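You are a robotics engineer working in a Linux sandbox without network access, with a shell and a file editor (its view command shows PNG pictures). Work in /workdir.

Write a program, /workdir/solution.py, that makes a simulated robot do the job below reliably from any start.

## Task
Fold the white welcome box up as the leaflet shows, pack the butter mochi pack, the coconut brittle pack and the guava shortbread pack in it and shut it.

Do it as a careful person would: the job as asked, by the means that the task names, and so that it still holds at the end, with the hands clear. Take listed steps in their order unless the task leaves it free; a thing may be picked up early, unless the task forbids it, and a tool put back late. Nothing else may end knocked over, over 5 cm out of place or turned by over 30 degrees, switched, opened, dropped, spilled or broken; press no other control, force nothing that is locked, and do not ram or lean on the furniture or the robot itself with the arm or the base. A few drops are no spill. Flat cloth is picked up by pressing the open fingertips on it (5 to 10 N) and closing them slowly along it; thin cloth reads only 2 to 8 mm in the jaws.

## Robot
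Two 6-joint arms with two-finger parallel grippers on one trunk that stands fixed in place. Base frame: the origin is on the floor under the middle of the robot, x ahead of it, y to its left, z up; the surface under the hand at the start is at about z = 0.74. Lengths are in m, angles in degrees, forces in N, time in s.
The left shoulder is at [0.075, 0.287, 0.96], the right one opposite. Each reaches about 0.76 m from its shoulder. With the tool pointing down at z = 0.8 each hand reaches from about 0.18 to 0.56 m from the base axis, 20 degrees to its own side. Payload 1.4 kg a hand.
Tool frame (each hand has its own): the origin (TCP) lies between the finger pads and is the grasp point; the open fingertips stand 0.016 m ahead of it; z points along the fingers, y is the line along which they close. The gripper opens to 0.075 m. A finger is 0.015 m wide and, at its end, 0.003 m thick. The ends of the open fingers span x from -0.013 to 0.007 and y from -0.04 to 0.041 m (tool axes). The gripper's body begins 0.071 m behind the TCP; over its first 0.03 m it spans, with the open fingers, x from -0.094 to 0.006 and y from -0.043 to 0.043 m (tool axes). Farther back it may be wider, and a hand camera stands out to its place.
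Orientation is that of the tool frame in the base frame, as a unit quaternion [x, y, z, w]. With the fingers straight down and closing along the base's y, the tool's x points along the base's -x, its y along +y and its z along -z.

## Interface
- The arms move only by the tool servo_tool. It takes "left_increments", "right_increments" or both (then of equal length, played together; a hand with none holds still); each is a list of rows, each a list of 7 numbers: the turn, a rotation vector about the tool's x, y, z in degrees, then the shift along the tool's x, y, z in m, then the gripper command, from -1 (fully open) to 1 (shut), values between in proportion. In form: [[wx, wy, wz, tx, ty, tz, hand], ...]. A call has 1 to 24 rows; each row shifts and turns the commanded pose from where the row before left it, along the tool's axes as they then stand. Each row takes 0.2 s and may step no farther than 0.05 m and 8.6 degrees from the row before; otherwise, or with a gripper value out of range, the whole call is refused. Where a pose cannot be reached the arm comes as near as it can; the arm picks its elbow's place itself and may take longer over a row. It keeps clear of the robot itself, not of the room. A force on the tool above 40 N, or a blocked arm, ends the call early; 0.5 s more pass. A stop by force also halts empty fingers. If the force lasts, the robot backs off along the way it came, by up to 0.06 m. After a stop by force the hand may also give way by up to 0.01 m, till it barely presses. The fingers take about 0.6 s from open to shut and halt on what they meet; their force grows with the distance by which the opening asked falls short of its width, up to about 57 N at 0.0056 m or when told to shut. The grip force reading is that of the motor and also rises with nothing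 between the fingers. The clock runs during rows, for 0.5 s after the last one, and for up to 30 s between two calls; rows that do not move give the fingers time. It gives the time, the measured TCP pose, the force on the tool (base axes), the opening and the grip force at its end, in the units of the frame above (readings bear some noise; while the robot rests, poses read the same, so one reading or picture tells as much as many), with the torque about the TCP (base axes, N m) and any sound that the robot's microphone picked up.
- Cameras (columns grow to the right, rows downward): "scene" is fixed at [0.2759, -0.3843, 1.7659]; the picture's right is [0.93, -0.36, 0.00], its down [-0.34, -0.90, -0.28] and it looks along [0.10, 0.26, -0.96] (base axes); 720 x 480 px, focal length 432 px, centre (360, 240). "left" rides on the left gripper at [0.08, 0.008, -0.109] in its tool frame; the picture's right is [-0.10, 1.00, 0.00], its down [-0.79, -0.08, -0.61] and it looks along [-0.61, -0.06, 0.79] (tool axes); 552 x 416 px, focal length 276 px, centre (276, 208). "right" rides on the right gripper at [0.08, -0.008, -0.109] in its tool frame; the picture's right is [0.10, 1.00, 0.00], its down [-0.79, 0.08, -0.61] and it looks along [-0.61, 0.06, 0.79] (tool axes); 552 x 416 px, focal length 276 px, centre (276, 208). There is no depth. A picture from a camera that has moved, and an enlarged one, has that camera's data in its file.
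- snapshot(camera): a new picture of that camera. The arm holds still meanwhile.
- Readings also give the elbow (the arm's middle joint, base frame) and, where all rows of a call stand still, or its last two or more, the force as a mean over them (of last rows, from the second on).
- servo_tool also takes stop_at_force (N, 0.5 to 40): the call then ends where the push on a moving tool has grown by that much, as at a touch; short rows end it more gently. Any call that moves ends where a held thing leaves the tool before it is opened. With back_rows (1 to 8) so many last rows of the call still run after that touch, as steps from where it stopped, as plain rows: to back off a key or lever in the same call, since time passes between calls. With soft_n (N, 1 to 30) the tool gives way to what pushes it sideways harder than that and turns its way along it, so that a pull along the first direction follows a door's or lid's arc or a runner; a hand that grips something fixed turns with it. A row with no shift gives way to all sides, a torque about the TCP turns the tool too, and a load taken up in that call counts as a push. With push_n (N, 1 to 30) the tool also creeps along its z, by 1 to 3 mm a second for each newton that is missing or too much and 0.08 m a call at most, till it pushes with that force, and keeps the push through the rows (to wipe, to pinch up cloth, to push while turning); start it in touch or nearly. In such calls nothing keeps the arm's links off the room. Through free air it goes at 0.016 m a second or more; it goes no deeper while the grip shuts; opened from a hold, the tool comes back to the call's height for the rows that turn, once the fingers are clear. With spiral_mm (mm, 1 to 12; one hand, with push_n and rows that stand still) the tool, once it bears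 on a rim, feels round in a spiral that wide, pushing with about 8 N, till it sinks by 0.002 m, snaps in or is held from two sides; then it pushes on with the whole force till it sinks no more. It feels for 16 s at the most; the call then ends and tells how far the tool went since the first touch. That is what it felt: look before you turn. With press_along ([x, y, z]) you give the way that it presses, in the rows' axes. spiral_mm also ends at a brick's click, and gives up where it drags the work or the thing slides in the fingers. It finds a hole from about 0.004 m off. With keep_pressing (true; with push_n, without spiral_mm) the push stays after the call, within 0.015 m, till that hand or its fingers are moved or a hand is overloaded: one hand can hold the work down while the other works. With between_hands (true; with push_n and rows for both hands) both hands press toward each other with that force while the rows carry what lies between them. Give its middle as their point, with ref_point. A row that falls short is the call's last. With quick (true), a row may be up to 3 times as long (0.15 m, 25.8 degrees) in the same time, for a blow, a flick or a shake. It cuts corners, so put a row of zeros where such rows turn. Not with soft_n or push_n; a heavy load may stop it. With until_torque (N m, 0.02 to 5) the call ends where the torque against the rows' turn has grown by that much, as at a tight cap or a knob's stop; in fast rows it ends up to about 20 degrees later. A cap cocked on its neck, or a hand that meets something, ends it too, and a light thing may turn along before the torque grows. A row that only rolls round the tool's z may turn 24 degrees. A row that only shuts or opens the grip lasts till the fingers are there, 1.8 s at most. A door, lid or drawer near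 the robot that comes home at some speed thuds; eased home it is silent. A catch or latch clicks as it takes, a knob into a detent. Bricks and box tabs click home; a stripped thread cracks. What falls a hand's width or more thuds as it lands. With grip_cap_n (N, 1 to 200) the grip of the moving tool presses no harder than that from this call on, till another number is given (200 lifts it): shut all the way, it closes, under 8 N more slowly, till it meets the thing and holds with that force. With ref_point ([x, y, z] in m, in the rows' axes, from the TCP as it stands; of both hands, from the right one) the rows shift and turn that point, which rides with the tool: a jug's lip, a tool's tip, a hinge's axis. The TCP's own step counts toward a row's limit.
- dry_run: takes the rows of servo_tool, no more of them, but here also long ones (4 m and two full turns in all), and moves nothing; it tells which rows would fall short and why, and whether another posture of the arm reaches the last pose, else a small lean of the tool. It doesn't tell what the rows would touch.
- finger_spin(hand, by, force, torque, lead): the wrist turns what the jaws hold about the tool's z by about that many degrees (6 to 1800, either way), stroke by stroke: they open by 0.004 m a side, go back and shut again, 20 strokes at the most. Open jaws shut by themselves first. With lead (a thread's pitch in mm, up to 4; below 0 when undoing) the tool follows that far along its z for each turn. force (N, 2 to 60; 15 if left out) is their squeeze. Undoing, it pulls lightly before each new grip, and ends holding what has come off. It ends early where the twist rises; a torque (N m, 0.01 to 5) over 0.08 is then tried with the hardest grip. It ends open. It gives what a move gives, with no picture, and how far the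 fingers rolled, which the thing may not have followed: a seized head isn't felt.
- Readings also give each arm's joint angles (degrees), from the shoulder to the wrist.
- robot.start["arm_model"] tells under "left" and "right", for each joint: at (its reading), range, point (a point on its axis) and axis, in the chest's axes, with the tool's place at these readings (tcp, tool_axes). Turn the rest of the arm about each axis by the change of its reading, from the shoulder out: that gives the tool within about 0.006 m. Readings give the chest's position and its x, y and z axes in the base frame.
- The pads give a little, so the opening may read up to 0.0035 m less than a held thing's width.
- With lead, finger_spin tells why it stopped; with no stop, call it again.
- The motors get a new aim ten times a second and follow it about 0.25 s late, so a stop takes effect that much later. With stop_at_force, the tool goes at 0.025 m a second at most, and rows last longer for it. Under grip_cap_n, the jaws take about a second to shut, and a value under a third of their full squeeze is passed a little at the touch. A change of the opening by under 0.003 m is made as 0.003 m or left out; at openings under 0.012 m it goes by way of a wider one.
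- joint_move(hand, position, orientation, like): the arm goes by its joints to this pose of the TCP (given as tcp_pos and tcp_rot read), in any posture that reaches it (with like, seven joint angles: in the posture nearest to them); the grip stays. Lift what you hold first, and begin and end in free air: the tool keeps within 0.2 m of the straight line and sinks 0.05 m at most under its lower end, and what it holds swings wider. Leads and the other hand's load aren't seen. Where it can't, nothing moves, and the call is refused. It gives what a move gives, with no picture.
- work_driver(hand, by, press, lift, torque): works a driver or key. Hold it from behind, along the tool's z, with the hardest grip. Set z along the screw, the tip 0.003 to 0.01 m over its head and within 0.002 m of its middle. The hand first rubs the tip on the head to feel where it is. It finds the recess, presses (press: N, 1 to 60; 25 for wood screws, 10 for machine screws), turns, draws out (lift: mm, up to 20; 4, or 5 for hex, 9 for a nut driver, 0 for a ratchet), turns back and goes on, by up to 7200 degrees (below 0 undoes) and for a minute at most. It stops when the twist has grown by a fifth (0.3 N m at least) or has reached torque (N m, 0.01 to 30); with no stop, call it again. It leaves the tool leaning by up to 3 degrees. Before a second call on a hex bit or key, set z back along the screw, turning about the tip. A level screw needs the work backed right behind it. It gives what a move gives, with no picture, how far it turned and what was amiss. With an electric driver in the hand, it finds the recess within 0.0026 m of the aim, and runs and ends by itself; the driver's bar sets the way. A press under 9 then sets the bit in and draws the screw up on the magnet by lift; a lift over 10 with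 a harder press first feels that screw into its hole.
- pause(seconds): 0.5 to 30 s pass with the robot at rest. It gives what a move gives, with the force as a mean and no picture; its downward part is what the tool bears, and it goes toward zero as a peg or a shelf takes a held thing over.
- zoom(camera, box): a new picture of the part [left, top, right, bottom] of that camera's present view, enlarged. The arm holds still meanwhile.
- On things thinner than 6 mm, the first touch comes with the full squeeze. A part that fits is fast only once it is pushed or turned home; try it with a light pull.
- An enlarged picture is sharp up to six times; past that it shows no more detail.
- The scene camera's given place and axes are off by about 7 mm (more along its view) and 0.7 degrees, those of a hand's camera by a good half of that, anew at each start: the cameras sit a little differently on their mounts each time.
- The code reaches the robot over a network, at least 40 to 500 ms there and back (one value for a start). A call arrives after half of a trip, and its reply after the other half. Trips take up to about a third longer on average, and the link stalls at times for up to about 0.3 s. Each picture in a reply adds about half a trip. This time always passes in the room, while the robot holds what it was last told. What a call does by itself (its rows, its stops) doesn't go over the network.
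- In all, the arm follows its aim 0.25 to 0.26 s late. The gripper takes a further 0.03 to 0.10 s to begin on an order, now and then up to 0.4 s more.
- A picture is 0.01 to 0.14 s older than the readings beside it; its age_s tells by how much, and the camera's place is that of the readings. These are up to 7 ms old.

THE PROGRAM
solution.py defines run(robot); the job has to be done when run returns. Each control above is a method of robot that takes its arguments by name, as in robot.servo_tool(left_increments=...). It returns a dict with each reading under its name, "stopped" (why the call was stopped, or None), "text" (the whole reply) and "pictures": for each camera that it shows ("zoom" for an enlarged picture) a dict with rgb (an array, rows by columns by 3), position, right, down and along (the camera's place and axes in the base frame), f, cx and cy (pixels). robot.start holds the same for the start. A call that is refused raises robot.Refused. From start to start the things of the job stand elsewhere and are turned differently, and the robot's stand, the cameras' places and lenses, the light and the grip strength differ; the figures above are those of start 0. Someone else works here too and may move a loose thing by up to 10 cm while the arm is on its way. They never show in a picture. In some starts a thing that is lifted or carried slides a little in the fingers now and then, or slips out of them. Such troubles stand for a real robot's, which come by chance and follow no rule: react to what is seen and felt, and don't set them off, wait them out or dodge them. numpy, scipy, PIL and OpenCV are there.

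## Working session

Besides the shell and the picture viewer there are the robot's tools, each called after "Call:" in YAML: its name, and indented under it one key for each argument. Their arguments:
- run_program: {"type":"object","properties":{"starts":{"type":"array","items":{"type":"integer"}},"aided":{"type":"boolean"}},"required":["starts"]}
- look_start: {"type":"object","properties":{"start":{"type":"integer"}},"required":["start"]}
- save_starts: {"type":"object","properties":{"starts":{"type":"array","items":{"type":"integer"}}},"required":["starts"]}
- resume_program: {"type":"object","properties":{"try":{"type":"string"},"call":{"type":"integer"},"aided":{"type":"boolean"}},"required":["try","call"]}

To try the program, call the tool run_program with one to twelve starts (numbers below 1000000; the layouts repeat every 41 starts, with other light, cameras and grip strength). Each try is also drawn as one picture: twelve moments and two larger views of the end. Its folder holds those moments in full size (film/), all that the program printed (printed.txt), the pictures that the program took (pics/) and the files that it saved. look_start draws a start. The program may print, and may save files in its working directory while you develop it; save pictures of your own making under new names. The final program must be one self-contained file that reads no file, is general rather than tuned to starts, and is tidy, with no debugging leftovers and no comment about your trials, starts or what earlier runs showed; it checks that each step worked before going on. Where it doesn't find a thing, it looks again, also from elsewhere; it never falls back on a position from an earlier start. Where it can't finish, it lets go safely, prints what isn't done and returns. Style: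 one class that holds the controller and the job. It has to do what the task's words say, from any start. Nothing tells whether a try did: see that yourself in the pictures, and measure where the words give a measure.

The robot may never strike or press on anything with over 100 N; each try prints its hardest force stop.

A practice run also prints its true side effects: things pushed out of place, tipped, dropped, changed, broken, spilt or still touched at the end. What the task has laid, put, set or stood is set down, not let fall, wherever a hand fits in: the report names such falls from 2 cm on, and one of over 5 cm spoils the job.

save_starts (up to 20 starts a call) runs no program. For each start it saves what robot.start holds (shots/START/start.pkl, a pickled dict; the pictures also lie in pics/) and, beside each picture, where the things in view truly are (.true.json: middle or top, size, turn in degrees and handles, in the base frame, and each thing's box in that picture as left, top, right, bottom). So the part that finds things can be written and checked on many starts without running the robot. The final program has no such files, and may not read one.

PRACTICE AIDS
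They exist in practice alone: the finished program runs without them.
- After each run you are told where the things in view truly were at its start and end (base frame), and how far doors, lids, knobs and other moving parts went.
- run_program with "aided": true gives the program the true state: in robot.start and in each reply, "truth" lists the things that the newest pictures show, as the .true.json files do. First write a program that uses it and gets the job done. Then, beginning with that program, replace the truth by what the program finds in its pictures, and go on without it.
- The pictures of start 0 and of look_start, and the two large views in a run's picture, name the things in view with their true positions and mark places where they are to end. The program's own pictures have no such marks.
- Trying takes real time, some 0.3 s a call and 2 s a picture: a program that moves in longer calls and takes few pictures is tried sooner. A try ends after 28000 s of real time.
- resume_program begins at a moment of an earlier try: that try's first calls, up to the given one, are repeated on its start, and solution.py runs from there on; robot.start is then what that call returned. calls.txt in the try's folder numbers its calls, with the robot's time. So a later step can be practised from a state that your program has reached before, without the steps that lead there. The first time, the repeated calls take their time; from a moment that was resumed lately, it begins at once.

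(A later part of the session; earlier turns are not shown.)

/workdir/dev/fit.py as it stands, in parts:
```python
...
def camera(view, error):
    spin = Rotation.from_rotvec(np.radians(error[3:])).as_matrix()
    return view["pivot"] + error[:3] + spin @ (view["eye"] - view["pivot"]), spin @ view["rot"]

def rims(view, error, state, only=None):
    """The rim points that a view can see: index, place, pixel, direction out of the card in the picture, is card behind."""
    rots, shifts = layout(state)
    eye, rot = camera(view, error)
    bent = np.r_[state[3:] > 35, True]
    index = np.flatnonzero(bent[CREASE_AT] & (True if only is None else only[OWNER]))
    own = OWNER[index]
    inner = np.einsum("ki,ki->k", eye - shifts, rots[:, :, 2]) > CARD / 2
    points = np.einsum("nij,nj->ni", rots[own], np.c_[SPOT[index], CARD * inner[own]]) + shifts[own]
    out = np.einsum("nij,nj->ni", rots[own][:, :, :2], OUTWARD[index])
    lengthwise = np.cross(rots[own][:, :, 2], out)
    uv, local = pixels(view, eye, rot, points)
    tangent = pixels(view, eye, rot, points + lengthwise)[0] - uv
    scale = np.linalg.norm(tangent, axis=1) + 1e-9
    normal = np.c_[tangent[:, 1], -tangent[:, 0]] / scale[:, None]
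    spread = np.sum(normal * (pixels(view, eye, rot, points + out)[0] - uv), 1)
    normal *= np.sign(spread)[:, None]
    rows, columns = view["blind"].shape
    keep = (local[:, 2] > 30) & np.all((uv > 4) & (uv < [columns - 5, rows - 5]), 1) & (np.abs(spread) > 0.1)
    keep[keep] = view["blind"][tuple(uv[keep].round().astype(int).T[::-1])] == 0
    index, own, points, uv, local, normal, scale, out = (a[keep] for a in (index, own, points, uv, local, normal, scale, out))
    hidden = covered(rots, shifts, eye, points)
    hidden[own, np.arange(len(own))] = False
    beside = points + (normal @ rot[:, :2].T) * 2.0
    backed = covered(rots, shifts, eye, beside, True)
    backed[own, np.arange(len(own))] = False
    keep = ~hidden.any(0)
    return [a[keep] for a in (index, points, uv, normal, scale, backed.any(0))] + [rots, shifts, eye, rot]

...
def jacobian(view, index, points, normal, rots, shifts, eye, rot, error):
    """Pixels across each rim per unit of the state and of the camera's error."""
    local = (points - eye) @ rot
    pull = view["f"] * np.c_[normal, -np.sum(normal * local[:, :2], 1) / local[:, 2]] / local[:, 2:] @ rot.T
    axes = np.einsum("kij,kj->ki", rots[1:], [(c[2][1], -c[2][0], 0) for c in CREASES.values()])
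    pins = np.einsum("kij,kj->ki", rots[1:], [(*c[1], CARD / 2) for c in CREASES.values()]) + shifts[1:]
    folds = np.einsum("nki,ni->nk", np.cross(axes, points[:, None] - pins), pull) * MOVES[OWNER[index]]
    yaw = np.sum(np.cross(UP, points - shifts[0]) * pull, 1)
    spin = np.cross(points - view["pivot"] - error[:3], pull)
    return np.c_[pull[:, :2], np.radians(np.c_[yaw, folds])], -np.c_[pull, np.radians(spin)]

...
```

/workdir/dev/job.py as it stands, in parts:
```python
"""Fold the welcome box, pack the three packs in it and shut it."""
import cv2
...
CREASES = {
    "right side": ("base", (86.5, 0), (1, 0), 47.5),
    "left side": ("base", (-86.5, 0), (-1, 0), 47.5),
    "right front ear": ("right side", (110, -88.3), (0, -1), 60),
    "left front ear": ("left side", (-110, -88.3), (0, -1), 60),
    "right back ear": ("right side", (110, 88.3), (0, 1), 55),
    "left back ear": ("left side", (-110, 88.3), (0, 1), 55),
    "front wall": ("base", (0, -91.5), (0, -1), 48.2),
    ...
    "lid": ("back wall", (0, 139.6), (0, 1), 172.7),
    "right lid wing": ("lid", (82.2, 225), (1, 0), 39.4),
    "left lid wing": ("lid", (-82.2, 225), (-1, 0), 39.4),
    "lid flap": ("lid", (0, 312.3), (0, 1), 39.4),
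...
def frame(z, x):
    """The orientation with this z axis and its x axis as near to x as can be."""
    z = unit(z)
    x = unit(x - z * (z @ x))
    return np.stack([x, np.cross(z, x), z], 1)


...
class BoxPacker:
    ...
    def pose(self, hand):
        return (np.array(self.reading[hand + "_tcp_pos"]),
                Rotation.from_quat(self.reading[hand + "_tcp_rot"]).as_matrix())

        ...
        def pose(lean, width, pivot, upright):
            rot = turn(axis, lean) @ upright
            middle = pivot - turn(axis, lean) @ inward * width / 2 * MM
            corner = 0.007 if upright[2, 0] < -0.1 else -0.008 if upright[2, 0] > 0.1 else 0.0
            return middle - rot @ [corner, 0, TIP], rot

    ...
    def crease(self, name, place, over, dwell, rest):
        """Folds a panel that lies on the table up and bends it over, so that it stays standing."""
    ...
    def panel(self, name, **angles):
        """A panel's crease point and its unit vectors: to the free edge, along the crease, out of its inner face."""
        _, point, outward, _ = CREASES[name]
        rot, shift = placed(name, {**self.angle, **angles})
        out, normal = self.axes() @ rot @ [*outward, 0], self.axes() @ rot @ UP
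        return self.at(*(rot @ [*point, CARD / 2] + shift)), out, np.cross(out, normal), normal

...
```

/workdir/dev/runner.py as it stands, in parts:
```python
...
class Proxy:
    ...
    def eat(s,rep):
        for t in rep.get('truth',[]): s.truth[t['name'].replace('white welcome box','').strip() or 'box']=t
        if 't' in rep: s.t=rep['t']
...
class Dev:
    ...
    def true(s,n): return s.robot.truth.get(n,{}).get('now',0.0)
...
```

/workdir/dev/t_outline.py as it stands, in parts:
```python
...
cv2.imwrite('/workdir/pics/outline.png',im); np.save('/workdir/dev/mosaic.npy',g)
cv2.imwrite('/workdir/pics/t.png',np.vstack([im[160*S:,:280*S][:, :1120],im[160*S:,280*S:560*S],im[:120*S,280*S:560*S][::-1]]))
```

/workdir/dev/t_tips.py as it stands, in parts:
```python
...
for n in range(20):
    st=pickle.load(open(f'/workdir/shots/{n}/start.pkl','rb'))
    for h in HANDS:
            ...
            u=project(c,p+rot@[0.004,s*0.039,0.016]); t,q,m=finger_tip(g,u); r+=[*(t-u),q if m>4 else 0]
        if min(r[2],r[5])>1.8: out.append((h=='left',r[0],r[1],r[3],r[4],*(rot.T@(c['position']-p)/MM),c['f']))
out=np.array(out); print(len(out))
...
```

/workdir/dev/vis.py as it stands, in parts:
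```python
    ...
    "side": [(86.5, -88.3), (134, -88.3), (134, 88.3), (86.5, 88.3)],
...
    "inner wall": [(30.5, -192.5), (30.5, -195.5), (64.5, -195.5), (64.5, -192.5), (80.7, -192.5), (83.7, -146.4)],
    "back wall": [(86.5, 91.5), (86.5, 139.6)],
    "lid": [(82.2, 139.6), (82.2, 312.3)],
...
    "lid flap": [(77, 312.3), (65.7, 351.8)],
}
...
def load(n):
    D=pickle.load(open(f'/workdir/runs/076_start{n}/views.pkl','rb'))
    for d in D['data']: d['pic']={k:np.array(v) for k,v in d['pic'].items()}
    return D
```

```bash
cd /workdir; cat > dev/eyes.py <<'E'
"""Fold the welcome box, pack the three packs in it and shut it."""
import cv2
import numpy as np
from scipy.optimize import least_squares
from scipy.spatial.transform import Rotation

HANDS = ("left", "right")
UP = np.array([0.0, 0.0, 1.0])
MM = 0.001
TABLE = 0.74
CARD = 3.0                       # thickness of the card, mm
TIP = 0.016                      # the fingertips stand this far ahead of the TCP
JOINTS = [0, 1, 3, 4, 5, 6]      # the readings that belong to real joints
STIFFNESS = np.array([350.0, 400.0, 300.0, 20.0, 22.0, 20.0])   # N m per radian

# Creases of the blank in its own frame (mm; y from the front wall to the lid):
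# parent panel, a point on the crease, direction to the free edge, depth of the panel.
CREASES = {
    "right side": ("base", (86.5, 0), (1, 0), 47.5),
    "left side": ("base", (-86.5, 0), (-1, 0), 47.5),
    "right front ear": ("right side", (110, -88.3), (0, -1), 60),
    "left front ear": ("left side", (-110, -88.3), (0, -1), 60),
    "right back ear": ("right side", (110, 88.3), (0, 1), 55),
    "left back ear": ("left side", (-110, 88.3), (0, 1), 55),
    "front wall": ("base", (0, -91.5), (0, -1), 48.2),
    "wall top": ("front wall", (0, -139.7), (0, -1), 6.7),
    "inner wall": ("wall top", (0, -146.4), (0, -1), 46),
    "back wall": ("base", (0, 91.5), (0, 1), 48.1),
    "lid": ("back wall", (0, 139.6), (0, 1), 172.7),
    "right lid wing": ("lid", (82.2, 225), (1, 0), 39.4),
    "left lid wing": ("lid", (-82.2, 225), (-1, 0), 39.4),
    "lid flap": ("lid", (0, 312.3), (0, 1), 39.4),
}
PANELS = ["base", *CREASES]

# Corners of the panels and of the slots on the blank's right half; the left half mirrors them.
CORNERS = {
    "base": [(86.5, -91.5), (86.5, 91.5)],
    "side": [(86.5, -88.3), (134, -88.3), (134, 88.3), (86.5, 88.3)],
    "front ear": [(89.5, -88.3), (89.5, -148.2), (122, -148.2), (131.8, -128.5), (131.8, -88.3)],
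    "back ear": [(89.5, 88.3), (131.8, 88.3), (131.8, 123.5), (122, 143.2), (89.5, 143.2)],
    "front wall": [(86.5, -139.7), (86.5, -91.5)],
    "wall top": [(83.7, -146.4), (83.7, -139.7)],
    "inner wall": [(30.5, -192.5), (30.5, -195.5), (64.5, -195.5), (64.5, -192.5), (80.7, -192.5), (83.7, -146.4)],
    "back wall": [(86.5, 91.5), (86.5, 139.6)],
    "lid": [(82.2, 139.6), (82.2, 312.3)],
    "lid wing": [(82.2, 145.5), (90.5, 148), (99.5, 155.2), (109.5, 167.7), (121.6, 190), (121.6, 290), (82.2, 305)],
    "lid flap": [(77, 312.3), (65.7, 351.8)],
    "slot": [(28.8, -87.7), (28.8, -82.7), (65.8, -82.7), (65.8, -87.7)],
}


# -------------------------------------------------------------------- geometry

def unit(v):
    return np.asarray(v, float) / np.linalg.norm(v)


def spin(vector):
    """The rotation for a rotation vector in degrees."""
    return cv2.Rodrigues(np.radians(np.asarray(vector, float)))[0]


def spin_of(rot):
    return np.degrees(Rotation.from_matrix(rot).as_rotvec())


def turn(axis, degrees):
    return spin(unit(axis) * degrees)


def frame(z, x):
    """The orientation with this z axis and its x axis as near to x as can be."""
    z = unit(z)
    x = unit(x - z * (z @ x))
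    return np.stack([x, np.cross(z, x), z], 1)


def sin(degrees):
    return np.sin(np.radians(degrees))


def cos(degrees):
    return np.cos(np.radians(degrees))


def wrap(degrees):
    return (degrees + 180) % 360 - 180


def outline(name):
    side, _, rest = name.partition(" ")
    if side in HANDS:
        corners = np.array(CORNERS[rest], float)
        return corners if side == "right" else corners[::-1] * [-1, 1]
    half = np.array(CORNERS[name], float)
    return np.vstack([half, half[::-1] * [-1, 1]])


def chain(name):
    """The creases between the base and this panel."""
    return [] if name == "base" else chain(CREASES[name][0]) + [name]


def layout(shape):
    """Rotation and shift (mm, base frame) of each panel for a shape: x, y, yaw and the angles of the creases."""
    poses = {"base": (turn(UP, shape[2]), np.r_[shape[:2], TABLE / MM])}
    for (name, (parent, point, outward, _)), angle in zip(CREASES.items(), shape[3:]):
        rot, shift = poses[parent]
        fold, hinge = turn((outward[1], -outward[0], 0), angle), np.array([*point, CARD / 2])
        poses[name] = rot @ fold, shift + rot @ (hinge - fold @ hinge)
    return np.array([pose[0] for pose in poses.values()]), np.array([pose[1] for pose in poses.values()])


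def rim_points(gap=5.0):
    """Points along the rims of the panels: their panel, place, way out of the card and crease (-1: a cut edge)."""
    rows = []
    for name, corners in [(name, outline(name)) for name in PANELS] + [("base", outline(h + " slot")) for h in HANDS]:
        hinges = [(k, *crease[1:3]) for k, (child, crease) in enumerate(CREASES.items()) if name in (child, crease[0])]
        for a, b in zip(corners, np.roll(corners, -1, 0)):
            count, out = int(np.linalg.norm(b - a) / gap), unit([b[1] - a[1], a[0] - b[0]])
            for i in range(count):
                point = a + (b - a) * (i + 0.5) / count
                on = [k for k, pin, way in hinges if abs((point - pin) @ way) < 0.5 and abs(out @ way) > 0.99]
                rows.append((PANELS.index(name), *point, *out, max(on + [-1])))
    rows = np.array(rows, float)
    return rows[:, 0].astype(int), rows[:, 1:3], rows[:, 3:5], rows[:, 5].astype(int)


def hull_lines(name):
    hull = cv2.convexHull(outline(name).astype(np.float32))[:, 0].astype(float)
    out = np.array([unit((b[1] - a[1], a[0] - b[0])) for a, b in zip(hull, np.roll(hull, -1, 0))])
    return out, np.sum(out * hull, 1)


RIM_PANEL, RIM_PLACE, RIM_OUT, RIM_CREASE = rim_points()
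HULLS = [hull_lines(name) for name in PANELS]
CARRIED = np.array([[crease in chain(name) for crease in CREASES] for name in PANELS])


# -------------------------------------------------------------------- pictures (lengths in mm)

def make_view(picture, gripper):
    """A picture's brightness and blueness, the parts of it that the dark robot hides, and its camera."""
    rgb = cv2.GaussianBlur(np.array(picture["rgb"], np.float32), (0, 0), 0.8) + 6
    light, blue = np.log(rgb.mean(2)), np.log(2 * rgb[..., 2] / (rgb[..., 0] + rgb[..., 1]))
    dark = (light < np.percentile(light, 85) - 0.9).astype(np.uint8)
    blind = cv2.dilate(cv2.morphologyEx(dark, cv2.MORPH_OPEN, np.ones((7, 7))), np.ones((9, 9)))
    if gripper:
        blind[300:] = 1
    axes = np.array([picture[key] for key in ("right", "down", "along")]).T
    return dict(rgb=rgb, light=light, blue=blue, blind=blind, f=float(picture["f"]),
                middle=np.array([picture["cx"], picture["cy"]]) - 0.5,
                eye=np.array(picture["position"]) / MM, rot=Rotation.from_matrix(axes).as_matrix())


def displaced(view, error):
    """The view with its camera shifted and turned about its pivot."""
    rot = spin(error[3:])
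    return {**view, "eye": view["pivot"] + error[:3] + rot @ (view["eye"] - view["pivot"]),
            "rot": rot @ view["rot"], "pivot": view["pivot"] + error[:3]}


def pixels(view, points):
    local = (points - view["eye"]) @ view["rot"]
    return view["middle"] + view["f"] * local[..., :2] / np.maximum(local[..., 2:], 1)


def sample(image, at, outside=None):
    at = at.astype(np.float32)
    if outside is None:
        return cv2.remap(image, at[..., 0], at[..., 1], cv2.INTER_LINEAR, borderMode=cv2.BORDER_REPLICATE)
    return cv2.remap(image, at[..., 0], at[..., 1], cv2.INTER_NEAREST, borderValue=outside)


def crossings(rots, shifts, eye, points):
    """For each panel and point: how far beyond the point the line of sight meets the panel (nan: nowhere)."""
    beyond = np.full((len(rots), len(points)), np.nan)
    length = np.linalg.norm(points - eye, axis=1)
    for k, (rot, shift, (out, limit)) in enumerate(zip(rots, shifts, HULLS)):
        start, ray = (eye - shift) @ rot, (points - eye) @ rot
        share = (CARD * (start[2] > CARD / 2) - start[2]) / (ray[:, 2] + 1e-9)
        inside = np.all((start[:2] + share[:, None] * ray[:, :2]) @ out.T < limit, 1) & (share > 0)
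        beyond[k, inside] = ((share - 1) * length)[inside]
    return beyond


def rims(view, shape, panels=None, anywhere=False):
    """The rim points of these panels that no other panel hides, with their places and normals in the picture."""
    rots, shifts = layout(shape)
    wanted = np.r_[shape[3:] > 35, True][RIM_CREASE] & (True if panels is None else panels[RIM_PANEL])
    index = np.flatnonzero(wanted)
    own = RIM_PANEL[index]
    inner = np.einsum("ki,ki->k", view["eye"] - shifts, rots[:, :, 2]) > CARD / 2
    points = np.einsum("nij,nj->ni", rots[own], np.c_[RIM_PLACE[index], CARD * inner[own]]) + shifts[own]
    out = np.einsum("nij,nj->ni", rots[own][:, :, :2], RIM_OUT[index])
    at = pixels(view, points)
    tangent = pixels(view, points + np.cross(rots[own][:, :, 2], out)) - at
    scale = np.linalg.norm(tangent, axis=1) + 1e-9
    normal = tangent[:, ::-1] * [1, -1] / scale[:, None]
    facing = np.sum(normal * (pixels(view, points + out) - at), 1)
    rim = dict(panel=own, points=points, at=at, normal=normal * np.sign(facing)[:, None], weight=np.minimum(scale, 1))
    keep = ((points - view["eye"]) @ view["rot"][:, 2] > 30) & (np.abs(facing) > 0.05 * scale)
    if not anywhere:
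        keep &= np.all((at > 4) & (at < np.array(view["blind"].shape[::-1]) - 5), 1)
        keep[keep] = view["blind"][tuple(at[keep].round().astype(int).T[::-1])] == 0
    rim = {key: value[keep] for key, value in rim.items()}
    others = np.arange(len(PANELS))[:, None] != rim["panel"]
    beside = rim["points"] + 2 * rim["normal"] @ view["rot"][:, :2].T
    rim["backed"] = np.any(others & (crossings(rots, shifts, view["eye"], beside) > -4), 0)
    keep = ~np.any(others & (crossings(rots, shifts, view["eye"], rim["points"]) < -1), 0)
    return {key: value[keep] for key, value in rim.items()}


def rim_likeness(light, blue, backed):
    """How plainly these steps in brightness and blueness show the white card's rim; 1 is just plain."""
    return np.maximum(blue, 0) / 0.03 + np.where(backed, np.abs(light), np.maximum(light, -0.3 * light)) / 0.1


def squash(likeness):
    return likeness ** 2 / (1 + likeness ** 2)


def profile(view, rim, reach):
    """Offsets across the rim points (pixels), and how much the picture looks like a rim at each."""
    offsets = np.arange(-reach, reach + 0.1, 0.5)
    normal = rim["normal"][:, None]
    if not len(normal):
        return offsets, np.zeros((0, len(offsets)))
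    grid = rim["at"][:, None] + normal * offsets[:, None]
    steps = [sum(sign * sample(view[channel], grid + side * normal[..., ::-1] * [1, -1] - 1.2 * sign * normal)
                 for side in (-2, 0, 2) for sign in (1, -1)) / 3 for channel in ("light", "blue")]
    return offsets, rim_likeness(*steps, rim["backed"][:, None]) * (sample(view["blind"], grid, 1) == 0)


def agreement(views, shape, panels=None, reach=1.5):
    """How many rim points of these panels the pictures bear out, and how many are in view."""
    good = total = 0.0
    for view in views:
        rim = rims(view, shape, panels)
        good += squash(profile(view, rim, reach)[1].max(1)) @ rim["weight"]
        total += rim["weight"].sum()
    return good, total


def slopes(view, shape, rim):
    """Pixels across each rim point per unit of the shape, and per unit of the camera's error."""
    rots, shifts = layout(shape)
    points = rim["points"]
    local = (points - view["eye"]) @ view["rot"]
    pull = np.c_[rim["normal"], -np.sum(rim["normal"] * local[:, :2], 1) / local[:, 2]]
    pull = view["f"] * pull / local[:, 2:] @ view["rot"].T
    axes = np.einsum("kij,kj->ki", rots[1:], [(c[2][1], -c[2][0], 0) for c in CREASES.values()])
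    pins = np.einsum("kij,kj->ki", rots[1:], [(*c[1], CARD / 2) for c in CREASES.values()]) + shifts[1:]
    folds = np.einsum("nki,ni->nk", np.cross(axes, points[:, None] - pins), pull) * CARRIED[rim["panel"]]
    yaw = np.sum(np.cross(UP, points - shifts[0]) * pull, 1)
    return (np.c_[pull[:, :2], np.radians(np.c_[yaw, folds])],
            -np.c_[pull, np.radians(np.cross(points - view["pivot"], pull))])


def refine(views, shape, spread, reaches=(8, 6, 4, 3, 3), panels=None):
    """Moves the box and the cameras, each within its spread, till its rims lie on those in the pictures.

    Gives the shape, the views with their cameras put right, and the information matrix of both."""
    n = len(shape)
    prior = np.r_[shape, np.zeros(6 * len(views))]
    stiffness = np.r_[spread, np.ravel([view["spread"] for view in views])] ** -2.0
    slots, x = [slice(k, k + 6) for k in range(n, len(prior), 6)], prior.copy()
    for reach in reaches:
        found = []
        for view, slot in zip(views, slots):
            view = displaced(view, x[slot])
            rim = rims(view, x[:n], panels)
            offsets, likeness = profile(view, rim, reach)
            peak = (likeness >= np.roll(likeness, 1, 1)) & (likeness > np.roll(likeness, -1, 1)) & (abs(offsets) < reach)
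            merit = squash(likeness) * peak * np.exp(-0.5 * (offsets / (0.6 * reach)) ** 2)
            rows = np.zeros((len(merit), len(x)))
            rows[:, :n], rows[:, slot] = slopes(view, x[:n], rim)
            found.append((rows, offsets[merit.argmax(1)], 0.3 * merit.max(1) ** 2 * rim["weight"]))
        rows, gaps, weights = (np.concatenate(part) for part in zip(*found))
        step, width = np.zeros(len(x)), reach / 2
        for _ in range(6):
            trust = weights / (1 + ((gaps - rows @ step) / width) ** 2) ** 2
            information = np.diag(stiffness) + rows.T @ (rows * trust[:, None])
            step = np.linalg.solve(information, stiffness * (prior - x) + rows.T @ (trust * gaps))
            width = max(1.2, 0.7 * width)
        x += step
    return x[:n], [displaced(view, x[slot]) for view, slot in zip(views, slots)], information


def rim_maps(view, slack):
    """For 16 directions: how much each pixel, give or take the slack, looks like a rim that faces that way."""
    light, blue = (np.stack(np.gradient(view[channel])[::-1], -1) * -2.4 for channel in ("light", "blue"))
    maps = []
    for angle in np.arange(16) * 22.5:
        normal, tangent = np.float32([cos(angle), sin(angle)]), np.float32([-sin(angle), cos(angle)])
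        likeness = (rim_likeness(light @ normal, blue @ normal, False)
                    - 1.5 * rim_likeness(light @ tangent, np.abs(blue @ tangent), True))
        score = squash(np.maximum(cv2.blur(likeness, (3, 3)), 0)) * (view["blind"] == 0)
        score = cv2.blur(cv2.dilate(score, np.ones((2 * slack + 1,) * 2)), (slack | 1,) * 2)
        score -= np.where(view["blind"], score, cv2.blur(score, (41, 41)))
        maps.append(np.pad(score[1:-1, 1:-1], 1))
    return np.array(maps)


def search(views, shape, reach, swing, gap, panels=None, count=3):
    """The best few shapes among those with the box shifted and turned this far, tried on a grid."""
    xs, ys = (np.arange(-r, r + 0.1, gap) for r in reach)
    grid = np.stack(np.meshgrid(xs, ys, [0.0], indexing="ij"), -1).reshape(-1, 3)
    yaws = shape[2] + np.linspace(-swing, swing, 2 * int(np.ceil(swing / (0.4 * gap))) + 1)
    scores = np.zeros((len(yaws), len(grid)))
    for view in views:
        distance = np.linalg.norm(view["eye"] - [*shape[:2], TABLE / MM])
        maps = rim_maps(view, int(np.ceil(0.5 * gap * view["f"] / distance)))
        for score, yaw in zip(scores, yaws):
            rim = {k: v[::3] for k, v in rims(view, np.r_[shape[:2], yaw, shape[3:]], panels, True).items()}
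            way = np.round(np.degrees(np.arctan2(*rim["normal"].T[::-1])) / 22.5).astype(int) % 16
            at = np.clip(pixels(view, rim["points"] + grid[:, None]), 0, np.array(maps.shape[:0:-1]) - 1)
            at = at.round().astype(int)
            score += maps[way, at[..., 1], at[..., 0]] @ rim["weight"]
    shapes = []
    for _ in range(count):
        i, k = np.unravel_index(scores.argmax(), scores.shape)
        shapes.append(np.r_[shape[:2] + grid[k, :2], yaws[i], shape[3:]])
        scores[max(i - 2, 0):i + 3, np.linalg.norm(grid - grid[k], axis=1) < 2.5 * gap] = -np.inf
    return shapes


def fingertip(light, near):
    """The pixel of the tip of the dark finger that points up the picture near this place."""
    x, y = np.round(near).astype(int)
    patch = cv2.resize(np.exp(light[y - 24:y + 26, x - 24:x + 25]), None, fx=4, fy=4, interpolation=cv2.INTER_CUBIC)
    level = (np.percentile(patch[-16:], 10) + np.median(patch[:80])) / 2
    label = cv2.connectedComponents((patch < level).astype(np.uint8))[1]
    rows, columns = np.nonzero(label == np.bincount(label[-1], label[-1] > 0).argmax())
    return np.array([x - 24 + (columns[rows < rows.min() + 14].mean() - 1.5) / 4, y - 24 + (rows.min() - 2) / 4])
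E
cat > dev/dbg.py <<'E'
from eyes import *
import pickle,json,time
np.set_printoptions(precision=1,suppress=True,linewidth=200)
def show(view,shape,text=''):
    im=np.clip(view['rgb']-6,0,255)[...,::-1].astype('u1').copy(); rim=rims(view,shape)
    for p,s in zip(rim['at'],squash(profile(view,rim,1.5)[1].max(1))): cv2.circle(im,tuple((p*8).astype(int).tolist()),7,(0,150,0) if s>0.5 else (0,0,255),-1,cv2.LINE_AA,3)
    cv2.putText(im,text,(4,im.shape[0]-8),0,0.55,(0,255,255),1); return im
def sheet(ims,cols,out='/workdir/pics/t.png',W=None):
    W=W or 1500//cols; H=W*3//4; o=[]
    for k,i in enumerate(ims):
        s=min(W/i.shape[1],H/i.shape[0]); i=cv2.resize(i,None,fx=s,fy=s,interpolation=cv2.INTER_AREA if s<1 else cv2.INTER_CUBIC)
        c=np.zeros((H,W,3),np.uint8); c[:i.shape[0],:i.shape[1]]=i[:H,:W]; o.append(c)
    while len(o)%cols: o.append(np.zeros_like(o[0]))
    cv2.imwrite(out,np.vstack([np.hstack(o[i:i+cols]) for i in range(0,len(o),cols)]))
def shot(n):
    st=pickle.load(open(f'/workdir/shots/{n}/start.pkl','rb')); T={}
    for c in ('scene','left','right'):
        for t in json.load(open(f'/workdir/shots/{n}/pics/000_{c}.true.json'))['things']: T[t['name'].replace('white welcome box','').strip() or 'box']=t
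    return st,T
E
cat > dev/t_search.py <<'E'
import sys; sys.path.insert(0,'/workdir/dev')
from dbg import *
for n in range(20):
    st,T=shot(n); v=make_view(st['pictures']['scene'],False); v.update(pivot=v['eye'],spread=[.1,.1,8,.01,.01,.01]); t=time.time()
    out=[]
    for s in search([v],np.r_[450,-150,180,np.zeros(14)],(160,240),54,8):
        s,vs,_=refine([v],s,np.r_[10,10,4,[.01]*14],(5,4,3,2)); g,tot=agreement(vs,s); out.append((g-0.4*tot,g/tot,s))
    out.sort(key=lambda o:-o[0]); b=T.get('box')
    print(n,out[0][2][:3]-np.r_[np.array(b['centre'][:2])/MM,b['yaw']%360] if b else out[0][2][:3],['%.0f/%.2f'%o[:2] for o in out],'%.1fs'%(time.time()-t))
E
python3 dev/t_search.py
```

```text
0 [ 6.9 -8.5  0.6] ['65/0.83', '23/0.55', '12/0.47'] 1.2s
1 [11.8 -5.6  0.3] ['49/0.68', '6/0.43', '0/0.40'] 1.0s
2 [-15.5  -0.    0. ] ['75/0.80', '15/0.48', '13/0.47'] 1.0s
3 [4.5 7.6 0.7] ['89/0.80', '14/0.46', '12/0.45'] 1.1s
4 [ 5.6 -8.3  0.2] ['69/0.79', '22/0.52', '16/0.49'] 0.9s
5 [-17.4   2.5  -0.3] ['82/0.84', '24/0.53', '2/0.41'] 1.1s
6 [26.3 21.8 -0.3] ['51/0.84', '29/0.65', '8/0.47'] 0.9s
7 [ -6.4 -19.2   0. ] ['97/0.86', '20/0.50', '-7/0.37'] 1.1s
8 [-18.1 -11.9  -0.8] ['79/0.81', '22/0.52', '8/0.44'] 1.0s
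9 [-3.9  9.9  0.3] ['64/0.82', '20/0.54', '13/0.49'] 1.0s
10 [ 9.5 -4.9 -0.1] ['80/0.88', '18/0.51', '16/0.50'] 1.0s
11 [ -9.9 -13.    0.1] ['66/0.78', '19/0.51', '16/0.49'] 1.0s
12 [ -3.  -14.7  -0.2] ['93/0.93', '30/0.58', '11/0.46'] 0.9s
13 [-15.6  -8.8   0.9] ['83/0.80', '10/0.45', '7/0.43'] 0.9s
14 [-7.2  2.2 -0.2] ['52/0.74', '15/0.50', '2/0.41'] 0.9s
15 [-6.3 10.5  0.4] ['102/0.90', '26/0.53', '20/0.50'] 1.0s
16 [-4.2 11.  -1.1] ['80/0.77', '10/0.45', '-15/0.33'] 1.0s
17 [16.   4.8 -0.6] ['69/0.81', '10/0.46', '8/0.45'] 0.9s
18 [ 5.3  2.1 -0.4] ['73/0.81', '19/0.51', '9/0.45'] 1.0s
19 [ 2.8  0.3 -0.7] ['66/0.82', '11/0.47', '11/0.47'] 1.0s
```

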